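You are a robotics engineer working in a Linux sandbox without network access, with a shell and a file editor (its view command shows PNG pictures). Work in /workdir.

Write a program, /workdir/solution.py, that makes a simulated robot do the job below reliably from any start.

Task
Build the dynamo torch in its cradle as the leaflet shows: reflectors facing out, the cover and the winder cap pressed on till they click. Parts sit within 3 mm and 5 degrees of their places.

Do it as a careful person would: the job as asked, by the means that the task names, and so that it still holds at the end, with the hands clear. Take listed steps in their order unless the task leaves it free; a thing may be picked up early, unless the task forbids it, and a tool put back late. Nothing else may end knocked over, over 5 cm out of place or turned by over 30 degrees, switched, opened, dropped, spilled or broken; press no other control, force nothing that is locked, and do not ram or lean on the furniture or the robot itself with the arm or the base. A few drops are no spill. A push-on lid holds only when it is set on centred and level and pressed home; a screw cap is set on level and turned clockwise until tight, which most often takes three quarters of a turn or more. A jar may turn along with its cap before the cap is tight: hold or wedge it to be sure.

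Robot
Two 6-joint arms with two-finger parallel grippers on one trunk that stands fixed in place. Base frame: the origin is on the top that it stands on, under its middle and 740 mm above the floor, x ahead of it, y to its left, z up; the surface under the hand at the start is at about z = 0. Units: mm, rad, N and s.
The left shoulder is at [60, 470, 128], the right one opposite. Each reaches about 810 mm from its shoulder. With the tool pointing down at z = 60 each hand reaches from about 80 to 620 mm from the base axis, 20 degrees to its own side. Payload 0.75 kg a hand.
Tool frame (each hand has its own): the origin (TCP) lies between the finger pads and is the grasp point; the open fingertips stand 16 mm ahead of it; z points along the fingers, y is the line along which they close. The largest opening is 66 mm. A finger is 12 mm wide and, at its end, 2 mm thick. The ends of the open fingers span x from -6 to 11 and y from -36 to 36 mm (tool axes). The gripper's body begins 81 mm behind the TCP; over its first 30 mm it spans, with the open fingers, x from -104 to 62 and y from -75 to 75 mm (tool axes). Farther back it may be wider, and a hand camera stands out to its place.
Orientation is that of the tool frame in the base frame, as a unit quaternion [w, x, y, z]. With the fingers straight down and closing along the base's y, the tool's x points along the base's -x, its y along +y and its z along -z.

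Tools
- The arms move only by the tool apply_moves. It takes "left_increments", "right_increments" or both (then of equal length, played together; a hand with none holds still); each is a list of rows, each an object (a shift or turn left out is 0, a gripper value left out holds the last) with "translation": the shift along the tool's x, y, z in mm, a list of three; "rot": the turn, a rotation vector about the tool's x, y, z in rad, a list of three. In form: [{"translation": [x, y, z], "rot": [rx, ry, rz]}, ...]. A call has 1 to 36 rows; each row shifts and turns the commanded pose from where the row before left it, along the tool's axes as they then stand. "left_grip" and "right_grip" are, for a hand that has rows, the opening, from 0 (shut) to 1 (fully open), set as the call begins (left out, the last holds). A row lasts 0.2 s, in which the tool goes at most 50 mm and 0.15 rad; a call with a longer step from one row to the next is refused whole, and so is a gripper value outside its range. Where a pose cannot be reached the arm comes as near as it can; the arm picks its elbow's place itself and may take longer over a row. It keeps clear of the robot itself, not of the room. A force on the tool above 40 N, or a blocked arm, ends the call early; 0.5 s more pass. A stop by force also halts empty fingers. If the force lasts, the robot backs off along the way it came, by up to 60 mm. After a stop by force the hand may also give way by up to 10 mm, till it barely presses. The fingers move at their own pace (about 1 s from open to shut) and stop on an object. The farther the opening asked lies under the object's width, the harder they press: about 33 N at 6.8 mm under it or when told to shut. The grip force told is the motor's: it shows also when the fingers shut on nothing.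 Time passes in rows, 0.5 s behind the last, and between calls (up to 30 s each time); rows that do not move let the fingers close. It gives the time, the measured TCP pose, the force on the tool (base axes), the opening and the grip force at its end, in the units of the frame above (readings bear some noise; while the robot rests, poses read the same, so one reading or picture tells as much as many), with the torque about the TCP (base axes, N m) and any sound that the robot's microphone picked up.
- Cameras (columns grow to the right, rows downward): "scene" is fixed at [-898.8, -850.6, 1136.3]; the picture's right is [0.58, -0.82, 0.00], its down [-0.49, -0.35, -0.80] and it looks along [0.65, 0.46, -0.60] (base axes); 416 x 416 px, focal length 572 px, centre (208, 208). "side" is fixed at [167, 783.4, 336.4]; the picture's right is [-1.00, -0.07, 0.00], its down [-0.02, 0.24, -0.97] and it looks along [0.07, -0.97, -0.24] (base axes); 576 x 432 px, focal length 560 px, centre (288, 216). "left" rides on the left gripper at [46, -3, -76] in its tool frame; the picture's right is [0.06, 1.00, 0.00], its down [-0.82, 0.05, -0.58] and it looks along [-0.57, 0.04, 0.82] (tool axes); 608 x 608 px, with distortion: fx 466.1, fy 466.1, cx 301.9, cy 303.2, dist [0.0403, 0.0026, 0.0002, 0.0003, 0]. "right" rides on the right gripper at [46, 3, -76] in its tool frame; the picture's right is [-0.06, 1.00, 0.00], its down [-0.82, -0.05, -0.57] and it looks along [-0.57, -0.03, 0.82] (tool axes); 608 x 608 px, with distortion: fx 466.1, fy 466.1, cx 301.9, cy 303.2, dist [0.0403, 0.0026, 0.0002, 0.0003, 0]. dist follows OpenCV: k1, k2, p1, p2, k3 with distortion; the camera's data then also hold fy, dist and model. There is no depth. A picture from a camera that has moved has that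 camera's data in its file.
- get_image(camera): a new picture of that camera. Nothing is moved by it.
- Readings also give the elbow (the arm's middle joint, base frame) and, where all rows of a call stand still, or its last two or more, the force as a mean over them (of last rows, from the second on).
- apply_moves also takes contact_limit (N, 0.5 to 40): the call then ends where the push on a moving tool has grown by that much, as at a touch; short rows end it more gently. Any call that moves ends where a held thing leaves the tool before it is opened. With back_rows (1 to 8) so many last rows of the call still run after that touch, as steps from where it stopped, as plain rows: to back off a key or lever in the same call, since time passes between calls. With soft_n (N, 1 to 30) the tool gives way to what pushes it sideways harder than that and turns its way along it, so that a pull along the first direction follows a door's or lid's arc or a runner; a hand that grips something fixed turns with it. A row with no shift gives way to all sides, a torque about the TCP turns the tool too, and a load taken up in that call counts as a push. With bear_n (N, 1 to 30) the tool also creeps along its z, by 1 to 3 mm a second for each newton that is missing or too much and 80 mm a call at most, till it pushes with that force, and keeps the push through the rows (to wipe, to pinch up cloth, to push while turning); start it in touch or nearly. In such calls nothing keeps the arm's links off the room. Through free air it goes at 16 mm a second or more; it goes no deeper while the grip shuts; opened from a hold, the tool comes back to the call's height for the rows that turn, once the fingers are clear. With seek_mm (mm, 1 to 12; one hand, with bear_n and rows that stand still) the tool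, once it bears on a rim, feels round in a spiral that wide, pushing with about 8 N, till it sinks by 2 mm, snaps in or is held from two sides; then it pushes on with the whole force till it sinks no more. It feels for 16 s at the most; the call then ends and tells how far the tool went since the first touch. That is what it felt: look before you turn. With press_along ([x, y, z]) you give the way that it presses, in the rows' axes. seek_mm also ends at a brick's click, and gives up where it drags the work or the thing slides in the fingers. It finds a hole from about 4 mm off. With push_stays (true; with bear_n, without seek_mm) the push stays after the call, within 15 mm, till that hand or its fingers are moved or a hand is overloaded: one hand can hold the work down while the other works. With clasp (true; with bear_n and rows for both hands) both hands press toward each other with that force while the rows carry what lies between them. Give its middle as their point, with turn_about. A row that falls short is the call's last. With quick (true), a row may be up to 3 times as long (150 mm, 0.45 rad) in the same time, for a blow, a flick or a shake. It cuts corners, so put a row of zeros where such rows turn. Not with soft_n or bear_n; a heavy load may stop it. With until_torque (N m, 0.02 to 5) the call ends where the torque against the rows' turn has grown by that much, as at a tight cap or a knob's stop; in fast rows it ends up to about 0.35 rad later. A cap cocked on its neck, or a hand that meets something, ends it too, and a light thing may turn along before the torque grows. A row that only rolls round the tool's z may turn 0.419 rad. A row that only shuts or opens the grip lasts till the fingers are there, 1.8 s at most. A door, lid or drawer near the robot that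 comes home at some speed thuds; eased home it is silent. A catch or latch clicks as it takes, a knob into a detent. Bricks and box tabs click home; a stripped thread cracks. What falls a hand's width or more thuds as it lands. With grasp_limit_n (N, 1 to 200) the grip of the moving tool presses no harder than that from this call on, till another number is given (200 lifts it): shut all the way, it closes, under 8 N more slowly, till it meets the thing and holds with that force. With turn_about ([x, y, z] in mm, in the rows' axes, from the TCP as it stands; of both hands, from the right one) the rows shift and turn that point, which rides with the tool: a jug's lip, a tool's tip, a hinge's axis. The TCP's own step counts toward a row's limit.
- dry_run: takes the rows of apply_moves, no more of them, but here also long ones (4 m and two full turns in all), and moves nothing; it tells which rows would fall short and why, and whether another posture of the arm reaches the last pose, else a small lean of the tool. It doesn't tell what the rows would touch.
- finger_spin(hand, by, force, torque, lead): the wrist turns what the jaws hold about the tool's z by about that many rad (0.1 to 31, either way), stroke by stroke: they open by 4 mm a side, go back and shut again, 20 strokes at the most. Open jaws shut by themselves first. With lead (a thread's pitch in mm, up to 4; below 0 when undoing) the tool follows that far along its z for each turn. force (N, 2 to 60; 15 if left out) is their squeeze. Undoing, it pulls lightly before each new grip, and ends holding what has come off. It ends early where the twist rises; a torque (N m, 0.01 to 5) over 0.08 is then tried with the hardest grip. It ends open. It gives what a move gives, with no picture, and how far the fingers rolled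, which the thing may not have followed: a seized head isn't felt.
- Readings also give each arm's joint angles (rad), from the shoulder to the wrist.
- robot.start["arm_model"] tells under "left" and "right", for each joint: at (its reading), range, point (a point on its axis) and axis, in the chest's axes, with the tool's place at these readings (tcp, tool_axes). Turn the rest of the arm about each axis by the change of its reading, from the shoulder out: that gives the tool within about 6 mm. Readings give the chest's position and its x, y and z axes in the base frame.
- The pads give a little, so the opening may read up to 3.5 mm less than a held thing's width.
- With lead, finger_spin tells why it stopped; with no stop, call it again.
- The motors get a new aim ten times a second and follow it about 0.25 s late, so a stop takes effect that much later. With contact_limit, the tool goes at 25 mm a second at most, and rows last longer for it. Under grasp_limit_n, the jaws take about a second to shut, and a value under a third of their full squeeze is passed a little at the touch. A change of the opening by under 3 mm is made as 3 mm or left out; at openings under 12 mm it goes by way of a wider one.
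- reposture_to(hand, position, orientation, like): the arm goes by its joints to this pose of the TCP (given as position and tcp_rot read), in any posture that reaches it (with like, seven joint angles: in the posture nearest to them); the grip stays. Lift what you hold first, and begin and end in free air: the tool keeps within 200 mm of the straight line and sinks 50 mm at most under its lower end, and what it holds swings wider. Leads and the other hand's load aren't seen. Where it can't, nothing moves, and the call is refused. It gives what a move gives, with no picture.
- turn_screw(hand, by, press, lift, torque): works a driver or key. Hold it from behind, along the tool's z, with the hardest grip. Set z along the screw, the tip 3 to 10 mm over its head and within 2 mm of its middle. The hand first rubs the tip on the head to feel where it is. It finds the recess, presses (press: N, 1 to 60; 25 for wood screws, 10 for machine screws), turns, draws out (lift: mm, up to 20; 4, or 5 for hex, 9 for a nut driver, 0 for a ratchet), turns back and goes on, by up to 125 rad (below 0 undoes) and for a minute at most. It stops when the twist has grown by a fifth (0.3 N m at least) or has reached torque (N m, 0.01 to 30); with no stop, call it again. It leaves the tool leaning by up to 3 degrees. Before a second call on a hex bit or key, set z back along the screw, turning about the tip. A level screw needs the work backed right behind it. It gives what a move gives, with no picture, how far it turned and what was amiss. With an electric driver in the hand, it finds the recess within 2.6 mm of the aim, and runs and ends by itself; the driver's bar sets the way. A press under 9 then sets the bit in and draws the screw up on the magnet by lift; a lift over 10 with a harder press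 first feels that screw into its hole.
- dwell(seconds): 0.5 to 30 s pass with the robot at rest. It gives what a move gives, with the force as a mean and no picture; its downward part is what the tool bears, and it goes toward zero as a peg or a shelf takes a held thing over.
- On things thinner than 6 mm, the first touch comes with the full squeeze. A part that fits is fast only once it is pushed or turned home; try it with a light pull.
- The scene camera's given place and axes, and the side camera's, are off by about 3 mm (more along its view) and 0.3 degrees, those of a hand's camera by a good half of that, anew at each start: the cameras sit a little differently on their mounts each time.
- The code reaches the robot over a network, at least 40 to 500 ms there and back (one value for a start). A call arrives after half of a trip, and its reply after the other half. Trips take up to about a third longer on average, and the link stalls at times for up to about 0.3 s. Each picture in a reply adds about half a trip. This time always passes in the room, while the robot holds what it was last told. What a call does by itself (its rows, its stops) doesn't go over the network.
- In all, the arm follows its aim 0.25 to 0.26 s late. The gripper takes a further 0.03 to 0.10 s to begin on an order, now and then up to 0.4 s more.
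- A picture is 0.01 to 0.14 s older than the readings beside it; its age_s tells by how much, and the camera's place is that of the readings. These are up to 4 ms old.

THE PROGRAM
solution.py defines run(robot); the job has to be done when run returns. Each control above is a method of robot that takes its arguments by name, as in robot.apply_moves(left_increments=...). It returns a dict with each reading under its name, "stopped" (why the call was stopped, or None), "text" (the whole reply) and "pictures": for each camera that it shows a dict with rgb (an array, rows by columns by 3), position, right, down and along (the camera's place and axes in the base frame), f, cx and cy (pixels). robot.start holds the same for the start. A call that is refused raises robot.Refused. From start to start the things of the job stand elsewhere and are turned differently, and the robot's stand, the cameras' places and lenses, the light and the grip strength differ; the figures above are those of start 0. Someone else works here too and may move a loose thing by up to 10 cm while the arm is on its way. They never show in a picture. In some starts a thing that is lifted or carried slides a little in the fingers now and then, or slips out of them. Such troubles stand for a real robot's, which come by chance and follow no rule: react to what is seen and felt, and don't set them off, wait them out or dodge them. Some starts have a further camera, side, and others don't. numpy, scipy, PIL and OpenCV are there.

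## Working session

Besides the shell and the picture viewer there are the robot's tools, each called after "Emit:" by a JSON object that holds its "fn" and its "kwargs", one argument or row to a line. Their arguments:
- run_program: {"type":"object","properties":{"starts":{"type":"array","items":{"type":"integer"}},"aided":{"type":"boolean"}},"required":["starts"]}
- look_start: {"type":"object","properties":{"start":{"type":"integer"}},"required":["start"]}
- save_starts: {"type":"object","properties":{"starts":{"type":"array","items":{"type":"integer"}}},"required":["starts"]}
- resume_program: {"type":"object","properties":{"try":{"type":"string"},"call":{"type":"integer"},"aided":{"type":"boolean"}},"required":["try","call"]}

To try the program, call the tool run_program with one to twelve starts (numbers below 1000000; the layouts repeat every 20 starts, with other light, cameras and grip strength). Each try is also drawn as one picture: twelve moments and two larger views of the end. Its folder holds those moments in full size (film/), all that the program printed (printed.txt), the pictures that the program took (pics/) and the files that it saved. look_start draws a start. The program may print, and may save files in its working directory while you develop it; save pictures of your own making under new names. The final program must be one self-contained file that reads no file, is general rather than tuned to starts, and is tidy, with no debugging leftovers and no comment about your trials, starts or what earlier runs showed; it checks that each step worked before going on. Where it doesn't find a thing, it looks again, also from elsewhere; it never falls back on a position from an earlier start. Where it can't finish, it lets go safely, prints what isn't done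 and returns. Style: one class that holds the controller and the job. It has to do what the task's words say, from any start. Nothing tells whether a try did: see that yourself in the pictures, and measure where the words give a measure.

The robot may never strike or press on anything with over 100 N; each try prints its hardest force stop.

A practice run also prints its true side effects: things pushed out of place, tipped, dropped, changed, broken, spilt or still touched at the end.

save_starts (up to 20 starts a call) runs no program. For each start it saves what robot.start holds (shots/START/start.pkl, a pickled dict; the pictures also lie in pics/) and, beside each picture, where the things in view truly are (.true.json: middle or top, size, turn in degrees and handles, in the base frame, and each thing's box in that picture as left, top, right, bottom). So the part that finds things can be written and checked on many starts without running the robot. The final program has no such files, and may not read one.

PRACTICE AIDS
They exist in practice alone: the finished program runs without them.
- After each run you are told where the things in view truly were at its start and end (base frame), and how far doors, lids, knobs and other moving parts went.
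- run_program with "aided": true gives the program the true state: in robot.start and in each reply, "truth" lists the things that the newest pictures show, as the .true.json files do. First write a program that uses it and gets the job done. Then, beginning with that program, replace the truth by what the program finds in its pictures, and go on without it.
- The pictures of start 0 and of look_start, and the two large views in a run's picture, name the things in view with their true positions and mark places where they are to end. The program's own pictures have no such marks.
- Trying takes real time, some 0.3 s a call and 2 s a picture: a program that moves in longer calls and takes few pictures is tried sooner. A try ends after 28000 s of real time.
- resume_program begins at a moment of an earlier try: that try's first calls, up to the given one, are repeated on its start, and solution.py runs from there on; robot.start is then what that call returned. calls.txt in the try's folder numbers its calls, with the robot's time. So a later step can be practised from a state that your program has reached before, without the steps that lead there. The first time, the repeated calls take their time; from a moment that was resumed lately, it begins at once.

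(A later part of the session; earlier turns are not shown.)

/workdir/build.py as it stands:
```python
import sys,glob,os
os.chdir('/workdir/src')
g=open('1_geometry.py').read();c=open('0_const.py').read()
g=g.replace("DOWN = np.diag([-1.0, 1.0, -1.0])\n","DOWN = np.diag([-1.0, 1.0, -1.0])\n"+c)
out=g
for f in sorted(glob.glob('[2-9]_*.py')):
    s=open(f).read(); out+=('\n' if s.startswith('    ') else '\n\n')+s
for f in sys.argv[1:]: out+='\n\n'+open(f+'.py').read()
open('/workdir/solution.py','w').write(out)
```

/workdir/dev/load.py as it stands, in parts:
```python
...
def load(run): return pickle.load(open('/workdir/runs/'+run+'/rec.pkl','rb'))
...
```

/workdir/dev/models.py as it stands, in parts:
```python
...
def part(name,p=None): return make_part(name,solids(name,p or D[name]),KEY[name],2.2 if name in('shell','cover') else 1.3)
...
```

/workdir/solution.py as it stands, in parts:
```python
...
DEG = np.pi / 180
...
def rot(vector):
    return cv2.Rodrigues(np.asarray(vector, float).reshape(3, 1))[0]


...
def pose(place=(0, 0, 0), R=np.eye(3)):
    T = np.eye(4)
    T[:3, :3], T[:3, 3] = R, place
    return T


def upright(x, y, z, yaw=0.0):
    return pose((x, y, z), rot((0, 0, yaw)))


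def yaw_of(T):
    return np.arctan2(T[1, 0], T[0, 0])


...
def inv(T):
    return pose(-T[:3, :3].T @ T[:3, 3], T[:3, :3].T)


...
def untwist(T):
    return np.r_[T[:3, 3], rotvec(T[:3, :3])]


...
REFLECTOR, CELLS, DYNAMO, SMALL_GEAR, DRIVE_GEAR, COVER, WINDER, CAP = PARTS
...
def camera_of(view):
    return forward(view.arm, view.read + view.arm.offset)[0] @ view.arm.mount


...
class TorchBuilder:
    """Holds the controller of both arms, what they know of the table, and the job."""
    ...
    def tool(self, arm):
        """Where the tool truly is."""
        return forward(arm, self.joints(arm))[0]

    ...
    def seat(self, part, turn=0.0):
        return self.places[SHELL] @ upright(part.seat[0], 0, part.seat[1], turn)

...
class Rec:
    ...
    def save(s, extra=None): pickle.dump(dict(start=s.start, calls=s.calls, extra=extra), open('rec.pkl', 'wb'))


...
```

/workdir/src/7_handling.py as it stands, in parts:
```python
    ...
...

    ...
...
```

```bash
        self.places[part] = upright(*place[:3, 3], yaw_of(place) + (square_turn(view, fit.pose) if part is DRIVE_GEAR else 0))
        return True

    def inspect(self, part, arm, like):
        """Makes sure from close by where the part is and which way round, and searches for it if it has gone."""
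        for attempt in range(3):
            middle = apply(self.places[part], part.middle)
            view = self.look_at(arm, middle, 170 + part.radius / 2, like)
            if self.locate(view, part, 25, np.pi):
                return
            views = [view] + [self.look_at(arm, middle, 330, like + (0, 0, 0, 0, 0, roll)) for roll in (-1.5, 1.5)]
            self.find(part, views if attempt == 0 else [], LOOKOUTS[attempt:])
        raise Trouble('the %s cannot be made out' % part.name)
E
cat > src/7_handling.py <<'E'
    # ------------------------------------------------------------ planning

    def seat(self, part, turn=0.0):
        return self.places[SHELL] @ upright(part.seat[0], 0, part.seat[1], turn)

    def ease(self, arm, goal, rise, opening, ignore):
        """The arm's least clearance on the way down to the tool pose goal from rise mm over it; -inf if it cannot go."""
        postures = [posture(arm, raised(goal, height)) for height in (0, rise)]
        if any(q is None for q in postures):
            return -np.inf
        return self.clearance(arm, np.array(postures), opening, ['other arm'] + ignore).min()

    def grips(self, arm, part, place, leans=((0, 0),)):
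        """The ways in which the arm can take the part from this place."""
        step = min(part.period, 180 * DEG) or 30 * DEG
        reach = np.linalg.norm(place[:3, 3] - arm.points[1])
        grips = []
        for turn in np.arange(round(360 * DEG / step)) * step:
            for roll, pitch in leans:
                tool = grip_pose(part, turn, roll, pitch)
                gap = self.ease(arm, place @ tool, part.high[2] - part.grip + 12, gape(part), [part])
                held = inv(grip_pose(part, turn * (part.period > 180 * DEG), 0, pitch))
                merit = min(gap, 18) - reach / 100 - 35 * abs(roll) - 10 * abs(pitch)
                grips.append(SimpleNamespace(arm=arm, tool=tool, held=held, gap=gap, merit=merit, onward=None))
        return [grip for grip in grips if grip.gap > 1]

    def seating(self, arm, part, held):
        """The merit and the turn of the best way for the arm to seat the part that it holds in the pose held, or None."""
        ways = []
        for turn in (0, np.pi) if part.period <= 180 * DEG else (0,):
            goal = self.seat(part, turn) @ inv(held)
            gap = self.ease(arm, goal, part.entry + HOVER, part.width + 12, [SHELL, part] + self.fitted)
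            if gap > 5:
                ways.append((min(gap, 25) - np.linalg.norm(goal[:3, 3] - arm.points[1]) / 60, turn))
        return max(ways, default=None)

    def direct_grip(self, part, place, arms):
        """The best upright grip with which the part can go from this place straight to its seat, or None."""
        best, best_merit = None, -np.inf
        for arm in arms:
            for grip in sorted(self.grips(arm, part, place), key=lambda grip: -grip.merit)[:2]:
                seating = self.seating(arm, part, grip.held)
                if seating and grip.merit + seating[0] > best_merit:
                    best, best_merit = grip, grip.merit + seating[0]
        return best

    def free_places(self, arm, part, held, near, takers):
        """Yields places on the table, the nearest first, where the arm can set the part down and a taker reaches it."""
        xs, ys = np.meshgrid(np.arange(40, 480, 20.0), np.arange(-420, 421, 20.0))
        points = np.c_[xs.ravel(), ys.ravel(), np.zeros(xs.size)]
        room = self.table_room(points + (0, 0, 10), part) - part.high[1]
        reach = [np.linalg.norm((points - one.points[1])[:, :2], axis=1) for one in takers + [arm]]
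        usable = (room > 22) & (np.min(reach[:-1], axis=0) < 565) & (reach[-1] < 580)
        points, cost = points[usable], (np.linalg.norm(points - near, axis=1) - 6 * np.minimum(room, 60))[usable]
        for point in points[np.argsort(cost)[:150]]:
            for yaw in np.arange(12) * 30 * DEG:
                place = upright(*point, yaw)
                if (self.table_room(apply(place, part.outline), part).min() > 20
                        and self.ease(arm, place @ inv(held), 25, gape(part), [part]) > 12):
                    yield place

    def plan(self, part):
        """The grip to take the part with; its onward place is set if the part must first be moved on the table."""
        place = self.places[part]
        direct = self.direct_grip(part, place, self.arms)
        if direct is not None and direct.gap > 6:
            return direct
        takers = [arm for arm in self.arms if any(self.seating(arm, part, inv(grip_pose(part, turn))) for turn in (0, np.pi))]
        grips = sorted((grip for arm in self.arms for grip in self.grips(arm, part, place, LEANS)), key=lambda grip: -grip.merit)
        for grip in grips[:6] if takers else []:
            if direct is not None and direct.merit >= grip.merit - 2:
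                break
            for grip.onward in self.free_places(grip.arm, part, grip.held, place[:3, 3], takers):
                then = self.direct_grip(part, grip.onward, takers)
                if then is not None and then.gap > 12:
                    return grip
        if direct is None:
            raise Trouble('no arm can bring the %s to its place' % part.name)
        return direct

    # ------------------------------------------------------------ handling

    def load_in(self, arm, place):
        """Where the load is, in the axes of this place."""
        return (inv(place) @ self.tool(arm) @ arm.load.pose)[:3, 3]

    def measure_load(self, arm, view, doubt=(0.4, 0.3, 1.5, 0.005, 0.03, 0.01)):
        """Measures how the load sits in the fingers, where it may have slid."""
        part, others = arm.load.part, self.bodies(view, arm.load.part)
        fits = [refine(view, part, inv(arm.mount) @ raised(arm.load.pose, slid), doubt, others) for slid in (0, 2.5, -2.5, 5)]
        fit = max(fits, key=lambda fit: fit.fit + 0.05 * (fit is fits[0]))
        if fit.fit > 0.35:
            arm.load.pose = arm.mount @ fit.pose
        return fit

    def pick(self, part, grip):
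        arm, top = grip.arm, part.high[2] - part.grip
        self.travel(arm, lifted(arm, self.places[part] @ grip.tool, top + 30), FULL_OPENING)
        for height in (top + 12, top + 6):
            before = self.places[part]
            if not self.locate(self.look(arm), part, 10, 0.1):
                raise Trouble('the %s is not where it was' % part.name)
            goal = self.places[part] @ grip.tool
            if self.ease(arm, goal, 0, gape(part), [part]) < min(grip.gap - 4, 3):
                raise Trouble('the %s has moved' % part.name)
            self.settle(arm, raised(goal, height), 1.5, 3)
        self.grip(arm, gape(part))
        self.slide(arm, raised(goal, 1), 8)
        if not self.settle(arm, goal, 1.2, 4) and not self.settle(arm, goal, 2.5, 1):
            raise Trouble('the fingers do not get down beside the %s' % part.name)
        x, _, z = (inv(self.tool(arm)) @ self.places[part])[:3, 3]
        self.grip(arm, 0)
        if not -3.6 < arm.opening - part.width < (-0.5 if part is DRIVE_GEAR else 1.5):
            self.grip(arm, gape(part))
            raise Trouble('the fingers have no good hold of the %s' % part.name)
        arm.load = SimpleNamespace(part=part, pose=pose((x, 0, z), grip.held[:3, :3]))
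        del self.places[part]
        self.slide(arm, lifted(arm, self.tool(arm), 20), 8)
        self.measure_load(arm, self.look(arm), (1.2, 0.3, 0.7, 0.005, 0.03, 0.015))

    def lower(self, arm, place, offset):
        """Lowers the load step by step, offset from this place, till it rests on something."""
        for _ in range(20):
            height = self.load_in(arm, place)[2]
            goal = place @ pose((*offset, height - 2.5)) @ inv(arm.load.pose)
            for push in (1, 6):
                self.slide(arm, goal, 3, push)
                if self.load_in(arm, place)[2] < height - 1:
                    break
            else:
                return

    def let_go(self, arm):
        """Puts the load back on the map."""
        T = self.tool(arm) @ arm.load.pose
        self.places[arm.load.part], arm.load = upright(*T[:2, 3], 0, yaw_of(T)), None

    def release(self, arm):
        part = arm.load.part
        self.bear(arm, 0)
        self.let_go(arm)
        self.grip(arm, part.width + 12)
        self.slide(arm, lifted(arm, self.tool(arm), part.high[2] - part.grip + 15), 10)

    def put_down(self, arm, place):
        self.travel(arm, raised(place, 25) @ inv(arm.load.pose))
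        self.measure_load(arm, self.look(arm))
        self.settle(arm, raised(place, 4) @ inv(arm.load.pose), 2, 3)
        self.lower(arm, place, (0, 0))
        self.release(arm)

    def press_home(self, arm):
        """Presses the load down ever harder till it clicks, and a little more."""
        for push in range(10, 35, 3):
            self.bear(arm, push)
            if self.clicked:
                self.bear(arm, push + 3)
                return True
        return False

    def sight_seat(self, arm, turn):
        """Measures the load and the shell in one picture, and returns the load's seat as that picture has it."""
        part, view = arm.load.part, self.look(arm)
        self.measure_load(arm, view)
        camera = camera_of(view)
        fit = refine(view, SHELL, inv(camera) @ self.places[SHELL], (1, 1, 0.5, 0.004, 0.004, 0.01), self.bodies(view, SHELL))
        if fit.fit < 0.5 or fit.count < 60:
            return self.seat(part, turn)
        seat = camera @ fit.pose @ upright(part.seat[0], 0, part.seat[1], turn)
        return upright(*seat[:2, 3], part.seat[1], yaw_of(seat))

    def insert(self, arm):
        """Sets the load in its place in the shell, trying the likeliest spots in turn till it sinks in."""
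        part = arm.load.part
        seating = self.seating(arm, part, arm.load.pose)
        if seating is None:
            raise Trouble('the %s arm cannot seat the %s as it holds it' % (arm.hand, part.name))
        turn, misses, self.clicked = seating[1], [], False
        seat = self.seat(part, turn)
        self.travel(arm, raised(seat, part.entry + HOVER) @ inv(arm.load.pose))
        seat, height = self.sight_seat(arm, turn), part.entry
        for _ in range(25):
            offset = next_offset(misses)
            self.settle(arm, seat @ pose((*offset, height + 3)) @ inv(arm.load.pose), 0.8, 4)
            self.lower(arm, seat, offset)
            self.measure_load(arm, self.look(arm))
            *offset, height = self.load_in(arm, seat)
            if part in CLICKING:
                if self.clicked or height < part.rim / 2 + 1 and self.press_home(arm):
                    return
            elif height < part.rim / 2:
                self.bear(arm, 8)
                return
            misses.append(offset)
            self.slide(arm, raised(self.tool(arm), 3.5), 3, 0)
        raise Trouble('the %s does not go into its place' % part.name)

    # ------------------------------------------------------------ the job

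    def is_seated(self, part, view):
        seat = inv(camera_of(view)) @ self.places[part]
        fit = refine(view, part, seat, (2, 2, 2, 0.03, 0.03, 0.05), self.bodies(view, part), (12, 7, 4, 2.5))
        return fit

    def fit(self, part):
        grip = self.plan(part)
        self.inspect(part, grip.arm, posture(grip.arm, self.places[part] @ grip.tool))
        grip = self.plan(part)
        arm = grip.arm
        self.pick(part, grip)
        if grip.onward is not None:
            self.put_down(arm, grip.onward)
            return
        self.insert(arm)
        turn = round(yaw_of(inv(self.places[SHELL]) @ self.tool(arm) @ arm.load.pose) / np.pi) * np.pi
        self.fitted.append(part)
        self.release(arm)
        self.places[part] = self.seat(part, turn)
        self.slide(arm, lifted(arm, self.tool(arm), 20))
        self.grip(arm, FULL_OPENING)
        self.is_seated(part, self.look(arm))

    def recover(self):
        """Sets down what a hand still holds, and takes the hands up."""
        for arm in self.arms:
            if arm.load is not None:
                self.grip(arm, 0)
                place = next(self.free_places(arm, arm.load.part, arm.load.pose, self.tool(arm)[:3, 3], [arm]), None)
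                self.put_down(arm, place)

    def build(self):
        self.survey()
        for part in PARTS:
            for attempt in range(6):
                try:
                    self.recover()
                    self.fit(part)
                except Trouble as trouble:
                    print('%s: %s' % (part.name, trouble))
                if part in self.fitted:
                    break
            else:
                raise Trouble('the %s is not fitted' % part.name)
        for arm in self.arms:
            self.park(arm)
E
cat > src/4c_grips.py <<'E'
E
rm src/4c_grips.py
cat >> src/3_parts.py <<'E'


def gape(part):
    """How wide the fingers open to go down beside the part."""
    return min(FULL_OPENING, part.width + 18)


def grip_pose(part, turn, roll=0.0, pitch=0.0):
    """The tool's pose on the part, turned about it, and leaning along (roll) and across (pitch) the fingers' gap."""
    height = part.grip + 4 * abs(np.sin(pitch)) + gape(part) / 2 * abs(np.sin(roll))
    return upright(0, 0, height, turn) @ pose(R=DOWN @ rot((roll, 0, 0)) @ rot((0, pitch, 0))) @ inv(TIPS)


def next_offset(misses):
    """The offset from a seat's estimated place that most likely finds it, given the offsets that did not."""
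    grid = np.stack(np.meshgrid(*[np.arange(-4, 4.1, 0.25)] * 2), -1)
    far = (grid ** 2).sum(-1)
    belief = np.exp(-far / (2 * 0.7 ** 2)) + 0.05 * np.exp(-far / (2 * 1.8 ** 2))
    for miss in misses:
        belief *= 1 - 0.8 * np.exp(-(((grid - miss) ** 2).sum(-1) / 0.8 ** 2) ** 2)
    return grid.reshape(-1, 2)[cv2.GaussianBlur(belief, (0, 0), 2.5).argmax()]
E
python3 - <<'E'
def sub(f,a,b,n=1):
    s=open('/workdir/src/'+f).read(); assert a in s,(f,a); open('/workdir/src/'+f,'w').write(s.replace(a,b,n))
sub('0_const.py',"CLUTTER_TOP = 135.0\n","CLUTTER_TOP = 135.0\nHOVER = 22.0                                                  # how far over its entry a load waits for a picture\nLEANS = [(roll * DEG, pitch * DEG) for roll in (0, -6, 6, -12, 12) for pitch in (0, -12, 12, -25, 25)]\n")
sub('0_const.py',"GREY = 120.0\n","GREY = 120.0\nNO_FIT = SimpleNamespace(fit=0.0, count=0)\n")
sub('4_vision.py',"""        if len(edges.points) < 12:
            return None""","""        if len(edges.points) < 12:
            return NO_FIT""")
E
cat > dev/s5.py <<'E'
from s6 import *
for s in range(20):
    b=layout(s);out=[];t=time.time()
    for p in PARTS:
        if p not in b.places: out.append('   ??   ');continue
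        try:
            g=b.plan(p);o='%s%3d'%(g.arm.hand[0],g.gap)
            if g.onward is not None:
                l=untwist(pose(R=DOWN)@upright(0,0,0,-yaw_of(g.tool@pose(R=DOWN)))@g.tool)[3:5]/DEG
                b.places[p]=g.onward;g2=b.plan(p);o+='(%d,%d)>%d,%d %s%3d'%(*l.round(),*g.onward[:2,3],g2.arm.hand[0],g2.gap)
        except Trouble as e: o='NONE'
        out.append(o)
        b.places[p]=b.seat(p);b.fitted.append(p)
    print('%2d'%s,' | '.join(out),'%.0fs'%(time.time()-t))
E
cd dev && python3 s5.py
```

```text
 0 r  9 | l 50 | l 25 | r 25 | r 27 | r 95 | r 72 | r 22 0s
 1 l 61 | l 34 | l 62 | l 43 | r 49 | r109 | r 47 | r 27 0s
 2 l 28 | l 22 | l 73 | l  6 | r 46 | r 15 | r 15(0,25)>40,-280 r 34 | r 24 1s
 3 l 11 | l 28 | l 67 | l 26 | r 30 | l 28 | r 55 | l 35 0s
 4 r 10 | r  9(0,-12)>460,-100 r 43 | r 38 | l 68(0,0)>180,80 r 62 | l 47(0,0)>220,60 r 66 | r 13 | r 50 | r 26(0,-12)>460,-80 r 25 3s
 5 l 85 | l 45 | l 25 | l 66 | l 33 | r 95(0,0)>240,-60 l 50 | r 50(0,0)>260,-40 l 39 | r 18(0,0)>260,-40 l 35 2s
 6 r 23(0,0)>160,0 l 29 | l 48 | l 26 | l 24 | r 49 | r101 | r 79 | r 37 1s
 7 l 38 | l 17 | l 52 | r  9 | r 23 | r 45 | r 80 | r 33 0s
 8 l 28 | l 18 | l 48 | l 20 | l 20 | r115(0,0)>160,-80 l 44 | l 25 | l 36 0s
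 9 l 39 | l 51 | l 36 | l 24 | r111 | r 42 | l 28(0,0)>220,60 r 51 | r 43 0s
10 l 23(0,-12)>460,240 l 40 | l 31 | r 32(0,12)>240,-20 l 44 | l101 | r102(0,0)>160,-80 l 76 | r 63(0,0)>240,-60 l 32 | r 72(0,0)>240,-60 l 51 | l 51 2s
11 l 75 | l 81 | r 26 | r 58 | r 26 | r 79 | r 44 | r 64 0s
12 l  6 | l 49 | l 24 | l 18 | l 41 | r 92(0,0)>140,-80 l 34 | r 43 | r 98 0s
13 l  3 | l 34 | l 51 | r 18 | r 26 | r 71 | r 25 | l 28 0s
14 l 41 | l 47 | l 18 | l 39 | l 23(0,-12)>280,-40 l 43 | r193(0,0)>240,-60 l 62 | r 23(-12,0)>120,-20 l 24 | l 52 1s
15 r 12 | l116(0,0)>300,40 r 51 | r 25 | r 28 | r 14 | r 17 | r 26 | r 20 1s
16 l  9 | l  2(13,-24)>140,300 l 36 | l 74 | l 21 | l 65 | r 37(0,0)>200,0 l 46 | r 78(0,0)>240,-60 l 52 | r 26(0,0)>260,-40 l 31 2s
17 l 43 | l 31 | l 17 | l 39 | l 42 | r 81(0,0)>240,-60 l 20 | l 27 | l 19(0,-25)>100,80 l 22 3s
18 l 37 | l 58 | r 29 | l 55 | r 25(0,25)>140,0 r 46 | r 55 | r 27 | l 51 1s
19 l 45 | l  5 | l 39 | l 74 | r 54(0,0)>220,-60 l 53 | r 51(0,0)>200,-60 l 62 | l 13 | l 19 1s
```

```bash
cd /workdir && cat > src/spy.py <<'E'
TRUE = {'shell':'torch shell','cover':'torch cover','winder':'torch winder'}
def true_pose(rec, part):
    t = rec.truth[TRUE.get(part.name, part.name)]
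    return upright(*t['centre'][:2], 0, t['yaw'] * DEG) @ pose((-part.middle[0] if part is WINDER else 0, 0, 0))
def six(T):
    u = untwist(T); return np.r_[u[:3], u[3:] / DEG]
LOG = open('log.txt', 'w'); STATE = []
def spy(b, rec):
    import builtins
    def log(*a): print('%4d' % rec.n, *a, file=LOG, flush=True)
    def tr(p):
        t = rec.truth.get(TRUE.get(p.name, p.name)); return '' if t is None else 'T %s y%s t%s' % (t['centre'], t['yaw'], t.get('tilt'))
    def hook(n, after, before=None):
        f = getattr(b, n)
        def g(*a, **k):
            s = before(*a) if before else None
            r = f(*a, **k); after(r, s, *a); return r
        setattr(b, n, g)
    G = globals(); last = {}
    for n in ('refine', 'match_standing'):
        def w(f, n=n):
            def g(*a, **k): last[n] = f(*a, **k); return last[n]
            return g
        G[n] = w(G[n])
    hook('locate', lambda r, s, v, p, *a: log('locate', p.name, r, 'suits %.2f' % getattr(last.get('match_standing'), 'suits', 0), 'fit %.2f n %d' % (last['refine'].fit, last['refine'].count), six(inv(s) @ b.places[p])[[0, 1, 2, 5]], b.places[p][:3, 3], round(yaw_of(b.places[p]) / DEG), tr(p)), lambda v, p, *a: b.places[p])
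    hook('measure_load', lambda r, s, arm, *a: log('   load fit %.2f n %d' % (r.fit, r.count), arm.load.pose[:3, 3], six(arm.load.pose @ pose(R=rot((0, np.pi, 0))))[3:], 'open', arm.opening))
    hook('sight_seat', lambda r, s, arm, turn: log('   seat fit %.2f n %d' % (last['refine'].fit, last['refine'].count), six(inv(b.seat(arm.load.part, turn)) @ r)[[0, 1, 5]]))
    hook('lower', lambda r, s, arm, place, off: log('   lower', np.array(off), 'from', s, 'to', b.load_in(arm, place), 'click' * b.clicked), lambda arm, place, off: b.load_in(arm, place))
    hook('press_home', lambda r, s, arm: log('   press', r, (rec.n - s[1]), 'sank %.1f' % (s[0] - b.tool(arm)[2, 3]), 'F', b.reply[arm.hand + '_ft_force']), lambda arm: (b.tool(arm)[2, 3], rec.n))
    hook('plan', lambda r, s, p: log('== plan', p.name, r.arm.hand, 'gap %d' % r.gap, '' if r.onward is None else r.onward[:2, 3]))
    hook('find', lambda r, s, p, *a: log('find', p.name, len(r), b.places[p][:2, 3], round(yaw_of(b.places[p]) / DEG), tr(p)))
    hook('learn_arm', lambda r, s, arm: log('learn', arm.hand, len(arm.sightings), arm.offset / DEG))
    hook('is_seated', lambda r, s, p, v: log('   seated', p.name, 'fit %.2f n %d' % (r.fit, r.count), six(inv(b.places[p]) @ camera_of(v) @ r.pose) if r.fit else '', tr(p)))
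    def snap(arm):
        r = pic(arm); STATE.append((rec.n, arm.hand, r.read, r.opening, arm.offset.copy(), arm.mount.copy(), arm.tint.copy(), {p.name: T.copy() for p, T in b.places.items()}, None if arm.load is None else (arm.load.part.name, arm.load.pose.copy()), dict(rec.truth))); return r
    pic = b.picture; b.picture = snap
    def pr(*a, **k):
        builtins.print(*a, **k)
        if 'file' not in k: builtins.print('%4d !!' % rec.n, *a, file=LOG, flush=True)
    G['print'] = pr
    note = rec.note
    def note2(r):
        note(r)
        if r.get('heard'): log('      heard', r['heard'])
    rec.note = note2
def run(robot):
    rec = Rec(robot); b = TorchBuilder(rec); spy(b, rec)
    try: b.build()
    except Exception: traceback.print_exc(); traceback.print_exc(file=LOG)
    print('time', b.reply['time'], rec.n, 'fitted', len(b.fitted)); rec.save(STATE); LOG.close()
E
python3 build.py rec spy && python3 -c "import ast;ast.parse(open('solution.py').read())"
```

```text
(no output)
```

Emit:
{"fn": "run_program", "kwargs": {
  "starts": [1,4],
  "aided": true
}}

```text
start 1: the program ran to its end; ended at 551 s after 388 calls; force stops 0; side effects: none; picture: runs/011_start1/film.png
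truly, at the start (base frame, mm): reflector block middle [82.0, 170.0, 13.0], turned -68.0 degrees; cell pack middle [208.0, 191.0, 11.0], turned -88.0 degrees; dynamo middle [369.0, 338.0, 9.0], turned -174.0 degrees; small gear middle [296.0, 204.0, 7.0], turned 115.0 degrees; drive gear middle [215.0, -138.0, 15.0], turned -3.0 degrees; torch winder middle [119.0, -107.0, 13.0], turned -139.0 degrees; torch cover middle [225.0, -244.0, 13.0], turned -168.0 degrees; winder cap middle [143.0, -51.0, 6.0], turned -34.0 degrees; leaflet middle [520.0, 37.0, 133.0], turned -92.0 degrees; torch shell middle [233.0, 38.0, 29.0], turned -91.0 degrees
truly, at the end (base frame, mm): reflector block middle [235.0, 93.0, 29.0], turned -91.0 degrees; cell pack middle [234.0, 70.0, 27.0], turned -91.0 degrees; dynamo middle [234.0, 45.0, 25.0], turned -83.0 degrees; small gear middle [234.0, 24.0, 36.0], turned -158.0 degrees; drive gear middle [234.0, -4.0, 52.0], turned -91.0 degrees; torch winder middle [234.0, 20.0, 62.0], turned -90.0 degrees; torch cover middle [234.0, 39.0, 35.0], turned -91.0 degrees; winder cap middle [234.0, -4.0, 67.0], turned -125.0 degrees; parts bin middle [516.0, -506.0, 63.0], turned -1.0 degrees; insulating tape middle [531.0, 574.0, 10.0], turned -91.0 degrees
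dynamo: the dynamo is not where it was
time 551.2 388 fitted 8

start 4: the program ran to its end; ended at 679 s after 498 calls; force stops 0; side effects: none; picture: runs/011_start4/film.png
truly, at the start (base frame, mm): reflector block middle [448.0, -88.0, 13.0], turned -79.0 degrees; cell pack middle [427.0, -10.0, 11.0], turned 11.0 degrees; dynamo middle [119.0, 85.0, 9.0], turned 120.0 degrees; small gear middle [215.0, 115.0, 7.0], turned -91.0 degrees; drive gear middle [396.0, 117.0, 15.0], turned -66.0 degrees; torch winder middle [214.0, -298.0, 13.0], turned -172.0 degrees; torch cover middle [518.0, -296.0, 13.0], turned 2.0 degrees; winder cap middle [467.0, -14.0, 6.0], turned -62.0 degrees; torch shell middle [353.0, -42.0, 29.0], turned -93.0 degrees; leaflet middle [627.0, -9.0, 133.0], turned -96.0 degrees
truly, at the end (base frame, mm): reflector block middle [356.0, 12.0, 29.0], turned -92.0 degrees; cell pack middle [355.0, -11.0, 27.0], turned 88.0 degrees; dynamo middle [354.0, -36.0, 25.0], turned 29.0 degrees; small gear middle [352.0, -57.0, 36.0], turned 175.0 degrees; drive gear middle [352.0, -84.0, 52.0], turned 177.0 degrees; torch winder middle [353.0, -61.0, 62.0], turned -93.0 degrees; torch cover middle [353.0, -42.0, 35.0], turned -92.0 degrees; winder cap middle [352.0, -84.0, 67.0], turned -152.0 degrees; parts bin middle [617.0, -595.0, 63.0], turned -3.0 degrees; insulating tape middle [668.0, 483.0, 10.0], turned -93.0 degrees
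time 679.4 498 fitted 8
```

```bash
cd /workdir && cut -c1-170 runs/011_start1/log.txt
```

```text
  46 find shell 14 [234.41  60.56] 90 T [233.0, 38.0, 29.0] y-91.0 t0
  62 learn right 6 [-0.03  0.57 -0.64 -0.48  1.65 -0.36]
  80 learn left 8 [ 1.45  0.04 -0.16 -1.73 -2.98 -2.56]
  80 find cover 24 [ 224.26 -244.65] -165 T [225.0, -244.0, 13.0] y-168.0 t0
  80 find winder 24 [ 103.78 -123.61] -135 T [119.0, -107.0, 13.0] y-139.0 t0
  80 find reflector block 24 [ 88.92 168.87] -75 T [82.0, 170.0, 13.0] y-68.0 t0
  80 find drive gear 24 [ 216.69 -139.73] 0 T [215.0, -138.0, 15.0] y-3.0 t0
  80 find cell pack 24 [213.54 190.14] 90 T [208.0, 191.0, 11.0] y-88.0 t0
  80 find small gear 24 [302.87 201.4 ] 0 T [296.0, 204.0, 7.0] y115.0 t0
  80 find dynamo 24 [378.43 335.43] 0 T [369.0, 338.0, 9.0] y-174.0 t0
  80 find winder cap 24 [145.62 -51.61] 0 T [143.0, -51.0, 6.0] y-34.0 t0
  80 == plan reflector block left gap 61 
  83 locate reflector block True suits 0.72 fit 0.90 n 266 [-2.24  1.29  0.94  6.51] [ 89.59 171.37   0.94] -68 T [82.0, 170.0, 13.0] y-68.0 t0
  83 == plan reflector block left gap 59 
  86 locate reflector block True suits 0.93 fit 1.00 n 191 [ 1.72 -0.95 -1.38  0.13] [ 89.34 169.42  -0.44] -68 T [82.0, 170.0, 13.0] y-68.0 t0
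  88 locate reflector block True suits 0.93 fit 0.98 n 208 [-0.19  0.15  0.04 -0.08] [ 89.41 169.65  -0.4 ] -68 T [82.0, 170.0, 13.0] y-68.0 t0
  94    load fit 0.91 n 135 [ 1.19  0.25 26.76] [ -0.11  -0.13 179.92] open 43.3
  98    load fit 0.89 n 136 [ 2.41  0.13 28.75] [  -4.12    0.15 -179.79] open 43.3
  98    seat fit 0.75 n 295 [-0.27  0.21  0.07]
 106    lower [0. 0.] from [-0.55  0.21 12.93] to [0.81 0.41 0.1 ] 
 107    load fit 0.82 n 94 [ 2.63  0.14 28.52] [  -4.52    0.26 -179.72] open 43.3
 114    seated reflector block fit 0.90 n 158 [ 0.43  0.62 -0.03  0.31 -0.17 -0.07] T [235.0, 93.0, 29.0] y-91.0 t0
 114 == plan cell pack left gap 38 
 117 locate cell pack True suits 0.83 fit 0.85 n 135 [-0.1  -0.3  -0.04  1.39] [213.85 190.04  -0.04] 91 T [208.0, 191.0, 11.0] y-88.0 t0
 117 == plan cell pack left gap 38 
 120 locate cell pack True suits 0.85 fit 0.85 n 130 [-0.34 -0.21 -0.07 -0.05] [214.07 189.7   -0.11] 91 T [208.0, 191.0, 11.0] y-88.0 t0
 122 locate cell pack True suits 0.87 fit 0.82 n 131 [0.29 0.05 0.1  0.21] [214.   189.99  -0.01] 92 T [208.0, 191.0, 11.0] y-88.0 t0
 130    load fit 0.88 n 91 [ 1.66  0.24 25.48] [-0.03 -1.29 -0.  ] open 32.8
 133    load fit 0.86 n 89 [ 1.97  0.42 24.7 ] [-0.03 -1.59  0.02] open 32.8
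 133    seat fit 0.75 n 351 [-0.11 -0.18 -0.01]
 139    lower [0. 0.] from [-0.73  0.13  8.34] to [ 0.66 -0.02  2.28] 
 140    load fit 0.76 n 60 [ 1.91  0.42 24.77] [-0.04 -1.68 -0.04] open 32.8
 147    seated cell pack fit 0.84 n 107 [ 1.1  -0.02  0.9  -0.   -2.34  0.06] T [234.0, 70.0, 27.0] y-91.0 t0
 147 == plan dynamo left gap 65 
 150 locate dynamo True suits 0.81 fit 0.83 n 93 [-0.87 -0.98  0.3   0.  ] [377.56 334.45   0.3 ] 0 T [369.0, 338.0, 9.0] y-174.0 t0
 150 == plan dynamo left gap 65 
 153 locate dynamo False suits 0.02 fit 0.83 n 93 [0. 0. 0. 0.] [377.56 334.45   0.3 ] 0 T [413.0, 378.0, 9.0] y-174.0 t0
 153 !! dynamo: the dynamo is not where it was
 153 == plan dynamo left gap 65 
 156 locate dynamo False suits 0.02 fit 0.83 n 93 [0. 0. 0. 0.] [377.56 334.45   0.3 ] 0 T [413.0, 378.0, 9.0] y-174.0 t0
 162 find dynamo 3 [422.44 374.47] 0 T [413.0, 378.0, 9.0] y-174.0 t0
 165 locate dynamo True suits 0.84 fit 0.80 n 93 [ 0.24 -0.08  0.44  0.  ] [422.68 374.39   0.44] 0 T [413.0, 378.0, 9.0] y-174.0 t0
 165 == plan dynamo left gap 54 
 168 locate dynamo True suits 0.79 fit 0.70 n 71 [-0.37 -0.63  0.3   0.  ] [422.31 373.76   0.74] 0 T [413.0, 378.0, 9.0] y-174.0 t0
 171 locate dynamo True suits 0.80 fit 0.68 n 71 [0.1  0.46 0.24 0.  ] [422.41 374.22   0.98] 0 T [413.0, 378.0, 9.0] y-174.0 t0
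 177    load fit 0.83 n 65 [ 1.98  0.17 21.29] [ 0.03 -1.16 -0.01] open 20.3
 180    load fit 0.69 n 54 [ 2.2   0.16 20.87] [ 0.02 -1.16 -0.  ] open 20.3
 180    seat fit 0.71 n 318 [0.45 0.05 0.03]
 187    lower [0. 0.] from [-0.54 -0.42  8.29] to [ 0.57  0.06 -0.65] 
 188    load fit 0.61 n 35 [ 2.27  0.13 20.59] [ 0.01 -1.51  0.  ] open 20.7
 195    seated dynamo fit 0.66 n 48 [ 0.06  0.21 -0.18 -0.09 -0.35 -0.02] T [233.0, 45.0, 25.0] y-85.0 t0
 195 == plan small gear left gap 36 
 198 locate small gear True suits 0.98 fit 0.85 n 105 [-1.    0.57  0.38 -0.  ] [301.86 201.97   0.38] 0 T [296.0, 204.0, 7.0] y115.0 t0
 198 == plan small gear left gap 36 
 201 locate small gear True suits 0.98 fit 0.73 n 90 [ 0.03 -0.09  0.45  0.  ] [301.89 201.88   0.83] 0 T [296.0, 204.0, 7.0] y115.0 t0
 203 locate small gear True suits 0.97 fit 0.70 n 85 [-0.34  0.02  0.52  0.  ] [301.54 201.9    1.35] 0 T [296.0, 204.0, 7.0] y115.0 t0
 209    load fit 0.54 n 31 [ 1.25  0.07 18.95] [ 0.06  0.05 -0.01] open 10.1
 212    load fit 0.46 n 34 [ 1.23  0.11 18.75] [ 0.03 -0.39 -0.01] open 10.1
 212    seat fit 0.66 n 312 [-0.33  0.12 -0.04]
 220    lower [0. 0.] from [-0.17  0.78 11.48] to [-1.68 -0.67  2.36] 
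 221    load fit 0.51 n 38 [ 1.22  0.11 18.77] [-0.01 -0.34 -0.  ] open 10.1
 228    seated small gear fit 0.59 n 85 [-1.37 -0.2   0.83 -0.16  0.33  0.01] T [234.0, 23.0, 36.0] y-158.0 t0
 228 == plan drive gear right gap 47 
 233 locate drive gear True suits 0.96 fit 0.78 n 193 [-0.98  0.29 -0.   -2.  ] [ 215.7  -139.44   -0.  ] -2 T [215.0, -138.0, 15.0] y-3.0 t0
 233 == plan drive gear right gap 47 
 236 locate drive gear True suits 0.96 fit 0.73 n 164 [-0.17 -0.11 -0.12 -2.  ] [ 215.53 -139.54   -0.13] -4 T [215.0, -138.0, 15.0] y-3.0 t0
 238 locate drive gear True suits 0.97 fit 0.64 n 150 [ 0.05  0.06 -0.23 -0.  ] [ 215.58 -139.48   -0.36] -4 T [215.0, -138.0, 15.0] y-3.0 t0
 244    load fit 0.56 n 66 [ 1.6  -0.09 31.5 ] [-0.02  0.6   0.06] open 6.6
 247    load fit 0.49 n 57 [ 1.63 -0.15 31.31] [-0.03  1.12  0.1 ] open 6.6
 247    seat fit 0.69 n 235 [-0.04  0.1  -0.06]
 255    lower [0. 0.] from [-0.11 -0.6  10.86] to [-0.79 -0.17 -1.59] 
 256    load fit 0.50 n 53 [ 1.68 -0.12 31.3 ] [-0.04  0.5   0.1 ] open 6.6
 263    seated drive gear fit 0.69 n 150 [-1.27  0.43 -0.38  0.02 -0.02 -0.28] T [233.0, -4.0, 52.0] y-91.0 t0
 263 == plan cover right gap 104 
 267 locate cover True suits 0.91 fit 0.98 n 196 [-1.55  1.58 -0.5  -4.11] [ 226.16 -245.78   -0.5 ] -169 T [225.0, -244.0, 13.0] y-168.0 t0
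 267 == plan cover right gap 109 
 270 locate cover True suits 0.93 fit 0.81 n 126 [ 0.61  0.   -0.58 -0.08] [ 225.56 -245.9    -1.08] -169 T [225.0, -244.0, 13.0] y-168.0 t0
 273 locate cover True suits 0.92 fit 0.78 n 124 [-0.17  0.02  0.77  0.04] [ 225.73 -245.88   -0.31] -169 T [225.0, -244.0, 13.0] y-168.0 t0
 279    load fit 0.53 n 69 [ 1.07 -0.09 23.64] [-0.04  0.06 -0.05] open 55.0
 283    load fit 0.44 n 58 [ 1.18 -0.06 29.48] [-0.06  0.14  0.23] open 55.0
 283    seat fit 0.00 n 0 [0. 0. 0.]
 296    lower [0. 0.] from [-0.19  0.48 24.88] to [0.11 0.4  0.63] 
 297    load fit 0.68 n 84 [ 2.   -0.04 29.29] [-0.01 -0.33  0.2 ] open 55.0
 302       heard snap
 303    press True 6 sank 1.4 F [3.5, 8.6, 22.3]
 309    seated cover fit 0.91 n 136 [-0.09  0.09 -0.46  0.18 -0.02  0.02] T [234.0, 39.0, 35.0] y-91.0 t0
 309 == plan winder right gap 49 
 313 locate winder True suits 0.95 fit 0.82 n 150 [ 0.36 -1.33  1.26 -4.31] [ 102.59 -122.92    1.26] -139 T [119.0, -107.0, 13.0] y-139.0 t0
 313 == plan winder right gap 48 
 316 locate winder True suits 0.94 fit 0.62 n 95 [ 0.01 -0.04 -0.27 -0.1 ] [ 102.55 -122.9     0.99] -139 T [119.0, -107.0, 13.0] y-139.0 t0
 318 locate winder True suits 0.94 fit 0.63 n 99 [-0.17 -0.01 -0.04 -0.02] [ 102.67 -122.78    0.95] -139 T [119.0, -107.0, 13.0] y-139.0 t0
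 324    load fit 0.71 n 93 [ 3.03 -0.17 18.65] [-0.    2.2  -0.76] open 18.3
 328    load fit 0.61 n 80 [ 2.84 -0.09 19.35] [0.04 0.86 0.08] open 18.3
 328    seat fit 0.99 n 117 [-0.02 -0.03 -0.06]
 340    lower [0. 0.] from [-0.23  0.36 14.71] to [-1.05  0.12 -0.55] 
 341    load fit 0.68 n 75 [ 3.3  -0.07 19.01] [0.06 3.41 0.26] open 18.3
 348    seated winder fit 0.75 n 101 [-0.68  0.09  0.01  0.08  0.86 -0.25] T [233.0, 19.0, 62.0] y-91.0 t1
 348 == plan winder cap right gap 27 
 351 locate winder cap True suits 0.96 fit 0.96 n 45 [-1.48 -0.43  0.14 -0.  ] [144.14 -52.04   0.14] 0 T [143.0, -51.0, 6.0] y-34.0 t0
 351 == plan winder cap right gap 27 
 354 locate winder cap True suits 0.96 fit 0.94 n 50 [ 0.06  0.17  0.05 -0.  ] [144.2  -51.87   0.18] 0 T [143.0, -51.0, 6.0] y-34.0 t0
 356 locate winder cap True suits 0.95 fit 0.93 n 42 [-0.13 -0.33 -0.18  0.  ] [144.07 -52.2    0.  ] 0 T [143.0, -51.0, 6.0] y-34.0 t0
 364    load fit 1.00 n 23 [ 1.36 -0.06 17.43] [ 0.   -0.57 -0.  ] open 14.8
 367    load fit 0.83 n 19 [ 1.47 -0.1  17.21] [ 0.01 -0.77 -0.  ] open 14.8
 367    seat fit 1.00 n 122 [-0.07  0.08 -0.05]
 374    lower [0. 0.] from [-0.76 -0.24  8.7 ] to [-0.99  0.5   0.56] 
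 375    load fit 0.87 n 20 [ 1.67 -0.1  16.93] [ 0.01 -0.48 -0.  ] open 14.8
 379       heard snap
 380    press True 5 sank 1.3 F [1.5, 6.6, 21.6]
 386    seated winder cap fit 0.91 n 41 [-1.61  0.97  0.42 -0.09  0.27 -0.  ] T [234.0, -4.0, 67.0] y-125.0 t0
 388 !! time 551.2 388 fitted 8
```

View /workdir/runs/011_start4/film.png

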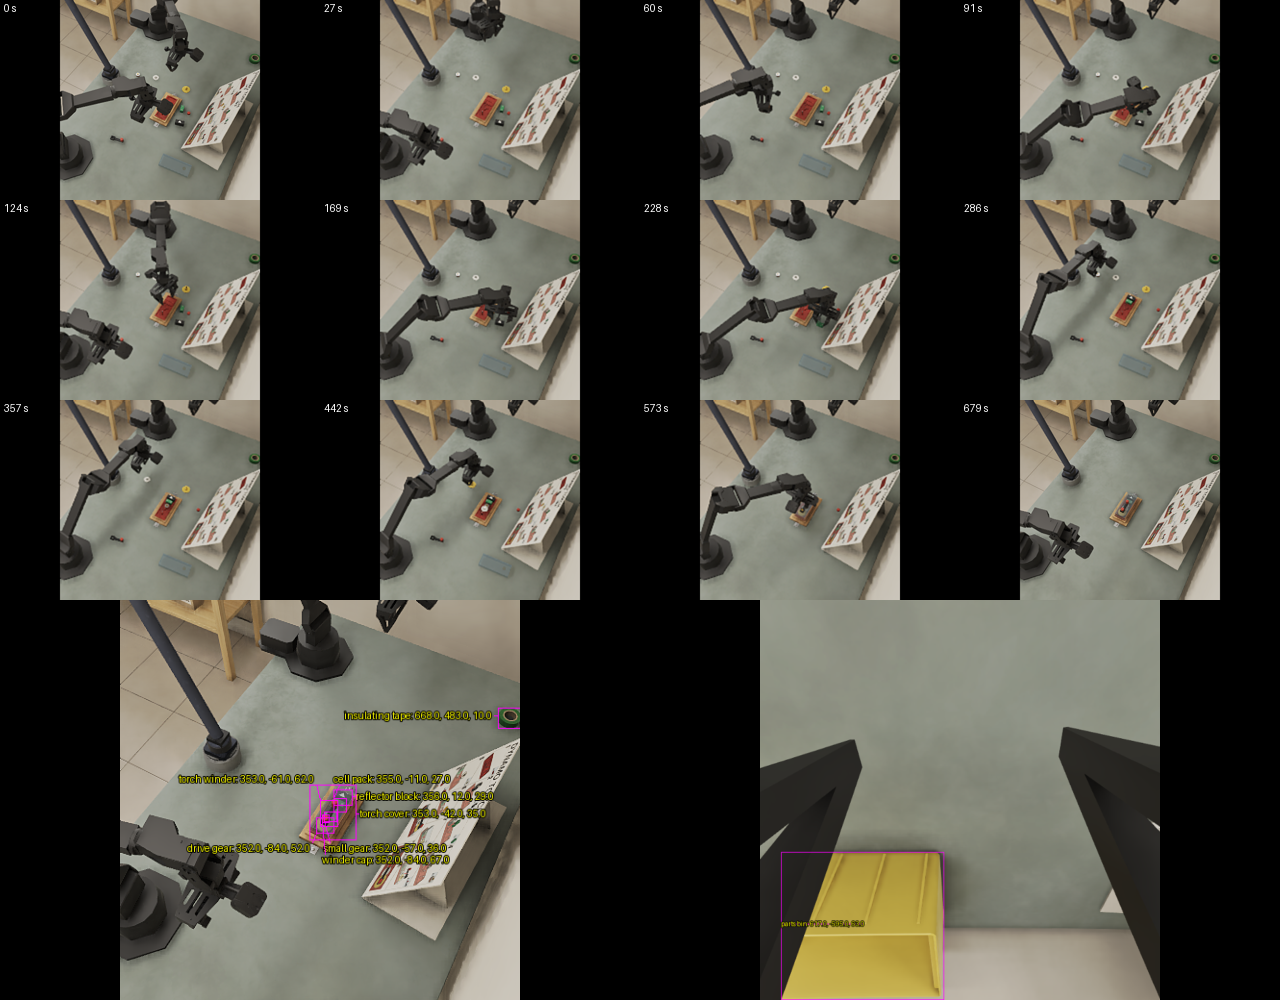

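```bash
cd /workdir && ls runs/011_start4 runs/011_start4/film | head -40; du -sh runs; df -h . | tail -1; head -5 runs/011_start4/calls.txt; grep -v "locate\|find\|load fit\|seat fit" runs/011_start4/log.txt | cut -c1-150
```

```text
runs/011_start4:
calls.txt
film
film.png
log.txt
pics
printed.txt
rec.pkl
solution.py

runs/011_start4/film:
00_0s.png
01_27s.png
02_60s.png
03_91s.png
04_124s.png
05_169s.png
06_228s.png
07_286s.png
08_357s.png
09_442s.png
10_573s.png
11_679s.png
1.1G	runs
/dev/vda        252G  2.8G   79G   4% /
1 0.8 s reposture_to
2 2.7 s apply_moves
3 3.5 s reposture_to
4 7.3 s apply_moves
5 7.5 s get_image
  62 learn right 7 [-0.05  0.1   0.43 -1.07 -0.85 -1.07]
  80 learn left 7 [-0.95 -0.05  0.19  3.3  -1.47 -0.3 ]
  80 == plan reflector block right gap 9 
  85 == plan reflector block right gap 10 
 109    lower [0. 0.] from [-0.41 -0.79 12.32] to [-0.54  0.23  0.01] 
 117    seated reflector block fit 1.00 n 181 [ 0.14  1.08  0.28 -0.14 -0.55 -0.1 ] T [356.0, 12.0, 29.0] y-93.0 t0
 117 == plan cell pack right gap 8 [ 460. -100.]
 120 == plan cell pack right gap 9 [ 460. -100.]
 138    lower [0 0] from [1.09 0.18 3.82] to [ 0.78  1.03 -0.39] 
 141 == plan cell pack right gap 22 
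 144 == plan cell pack right gap 21 
 172    lower [0. 0.] from [ 0.68 -0.39  9.37] to [-1.33  0.84  0.94] 
 180    seated cell pack fit 0.92 n 102 [-0.03 -0.03  0.75  0.44 -1.02  0.63] T [354.0, -11.0, 27.0] y88.0 t0
 180 == plan dynamo right gap 46 
 183 == plan dynamo right gap 48 
 202    lower [0. 0.] from [-0.15 -0.7   9.59] to [-0.98  0.08  2.12] 
 210    seated dynamo fit 0.73 n 61 [-0.7   0.02 -0.18 -0.33 -0.8   0.05] T [353.0, -36.0, 25.0] y29.0 t0
 210 == plan small gear left gap 71 [180.  80.]
 215 == plan small gear left gap 71 [180.  80.]
 233    lower [0 0] from [ 1.22 -0.17  3.92] to [ 0.   -0.73  1.22] 
 236 == plan small gear right gap 64 
 241 == plan small gear right gap 64 
 269    lower [0. 0.] from [-0.15 -0.48 10.23] to [-0.78 -0.64  0.63] 
 277    seated small gear fit 0.62 n 83 [-0.03 -0.79  0.91 -0.41  0.11 -0.  ] T [351.0, -58.0, 36.0] y175.0 t0
 277 == plan drive gear left gap 44 [220.  60.]
 282 == plan drive gear left gap 34 [220.  60.]
 302    lower [0 0] from [0.08 0.19 3.88] to [ 0.54 -0.25 -0.01] 
 305 == plan drive gear right gap 66 
 310 == plan drive gear right gap 66 
 332    lower [0. 0.] from [-0.51  0.45 12.07] to [-0.8   0.2  -1.28] 
 340    seated drive gear fit 0.63 n 143 [-0.14 -0.06 -0.53 -0.33  0.05 -0.29] T [351.0, -85.0, 52.0] y178.0 t0
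 340 == plan cover right gap 13 
 344 == plan cover right gap 13 
 370    lower [0. 0.] from [ 0.44 -0.06 25.6 ] to [0.03 0.02 0.44] 
 376       heard snap
 377    press True 6 sank 1.0 F [0.4, -2.0, 19.5]
 383    seated cover fit 0.98 n 135 [ 0.67  0.27 -0.13  0.18  0.37  0.15] T [352.0, -43.0, 35.0] y-93.0 t0
 383 == plan winder right gap 55 
 386 == plan winder right gap 48 
 410    lower [0. 0.] from [ 0.28 -0.04 14.61] to [-1.72  0.47  1.81] 
 418    seated winder fit 0.83 n 101 [-0.67  0.53  0.65 -0.2   1.09 -0.12] T [353.0, -61.0, 62.0] y-93.0 t1
 418 == plan winder cap right gap 27 [460. -80.]
 430 == plan winder cap left gap 23 [240.  20.]
 454    lower [0 0] from [1.26 1.37 4.19] to [-1.08 -0.4  -0.17] 
 457 == plan winder cap right gap 37 
 462 == plan winder cap right gap 39 
 483    lower [0. 0.] from [-0.59  0.5   9.45] to [-0.79  0.36  1.08] 
 489       heard snap
 490    press True 6 sank 1.3 F [2.1, 1.7, 23.0]
 496    seated winder cap fit 0.85 n 47 [-1.27  0.8  -0.   -0.08  0.57  0.12] T [352.0, -84.0, 67.0] y-152.0 t0
 498 !! time 679.4 498 fitted 8
```

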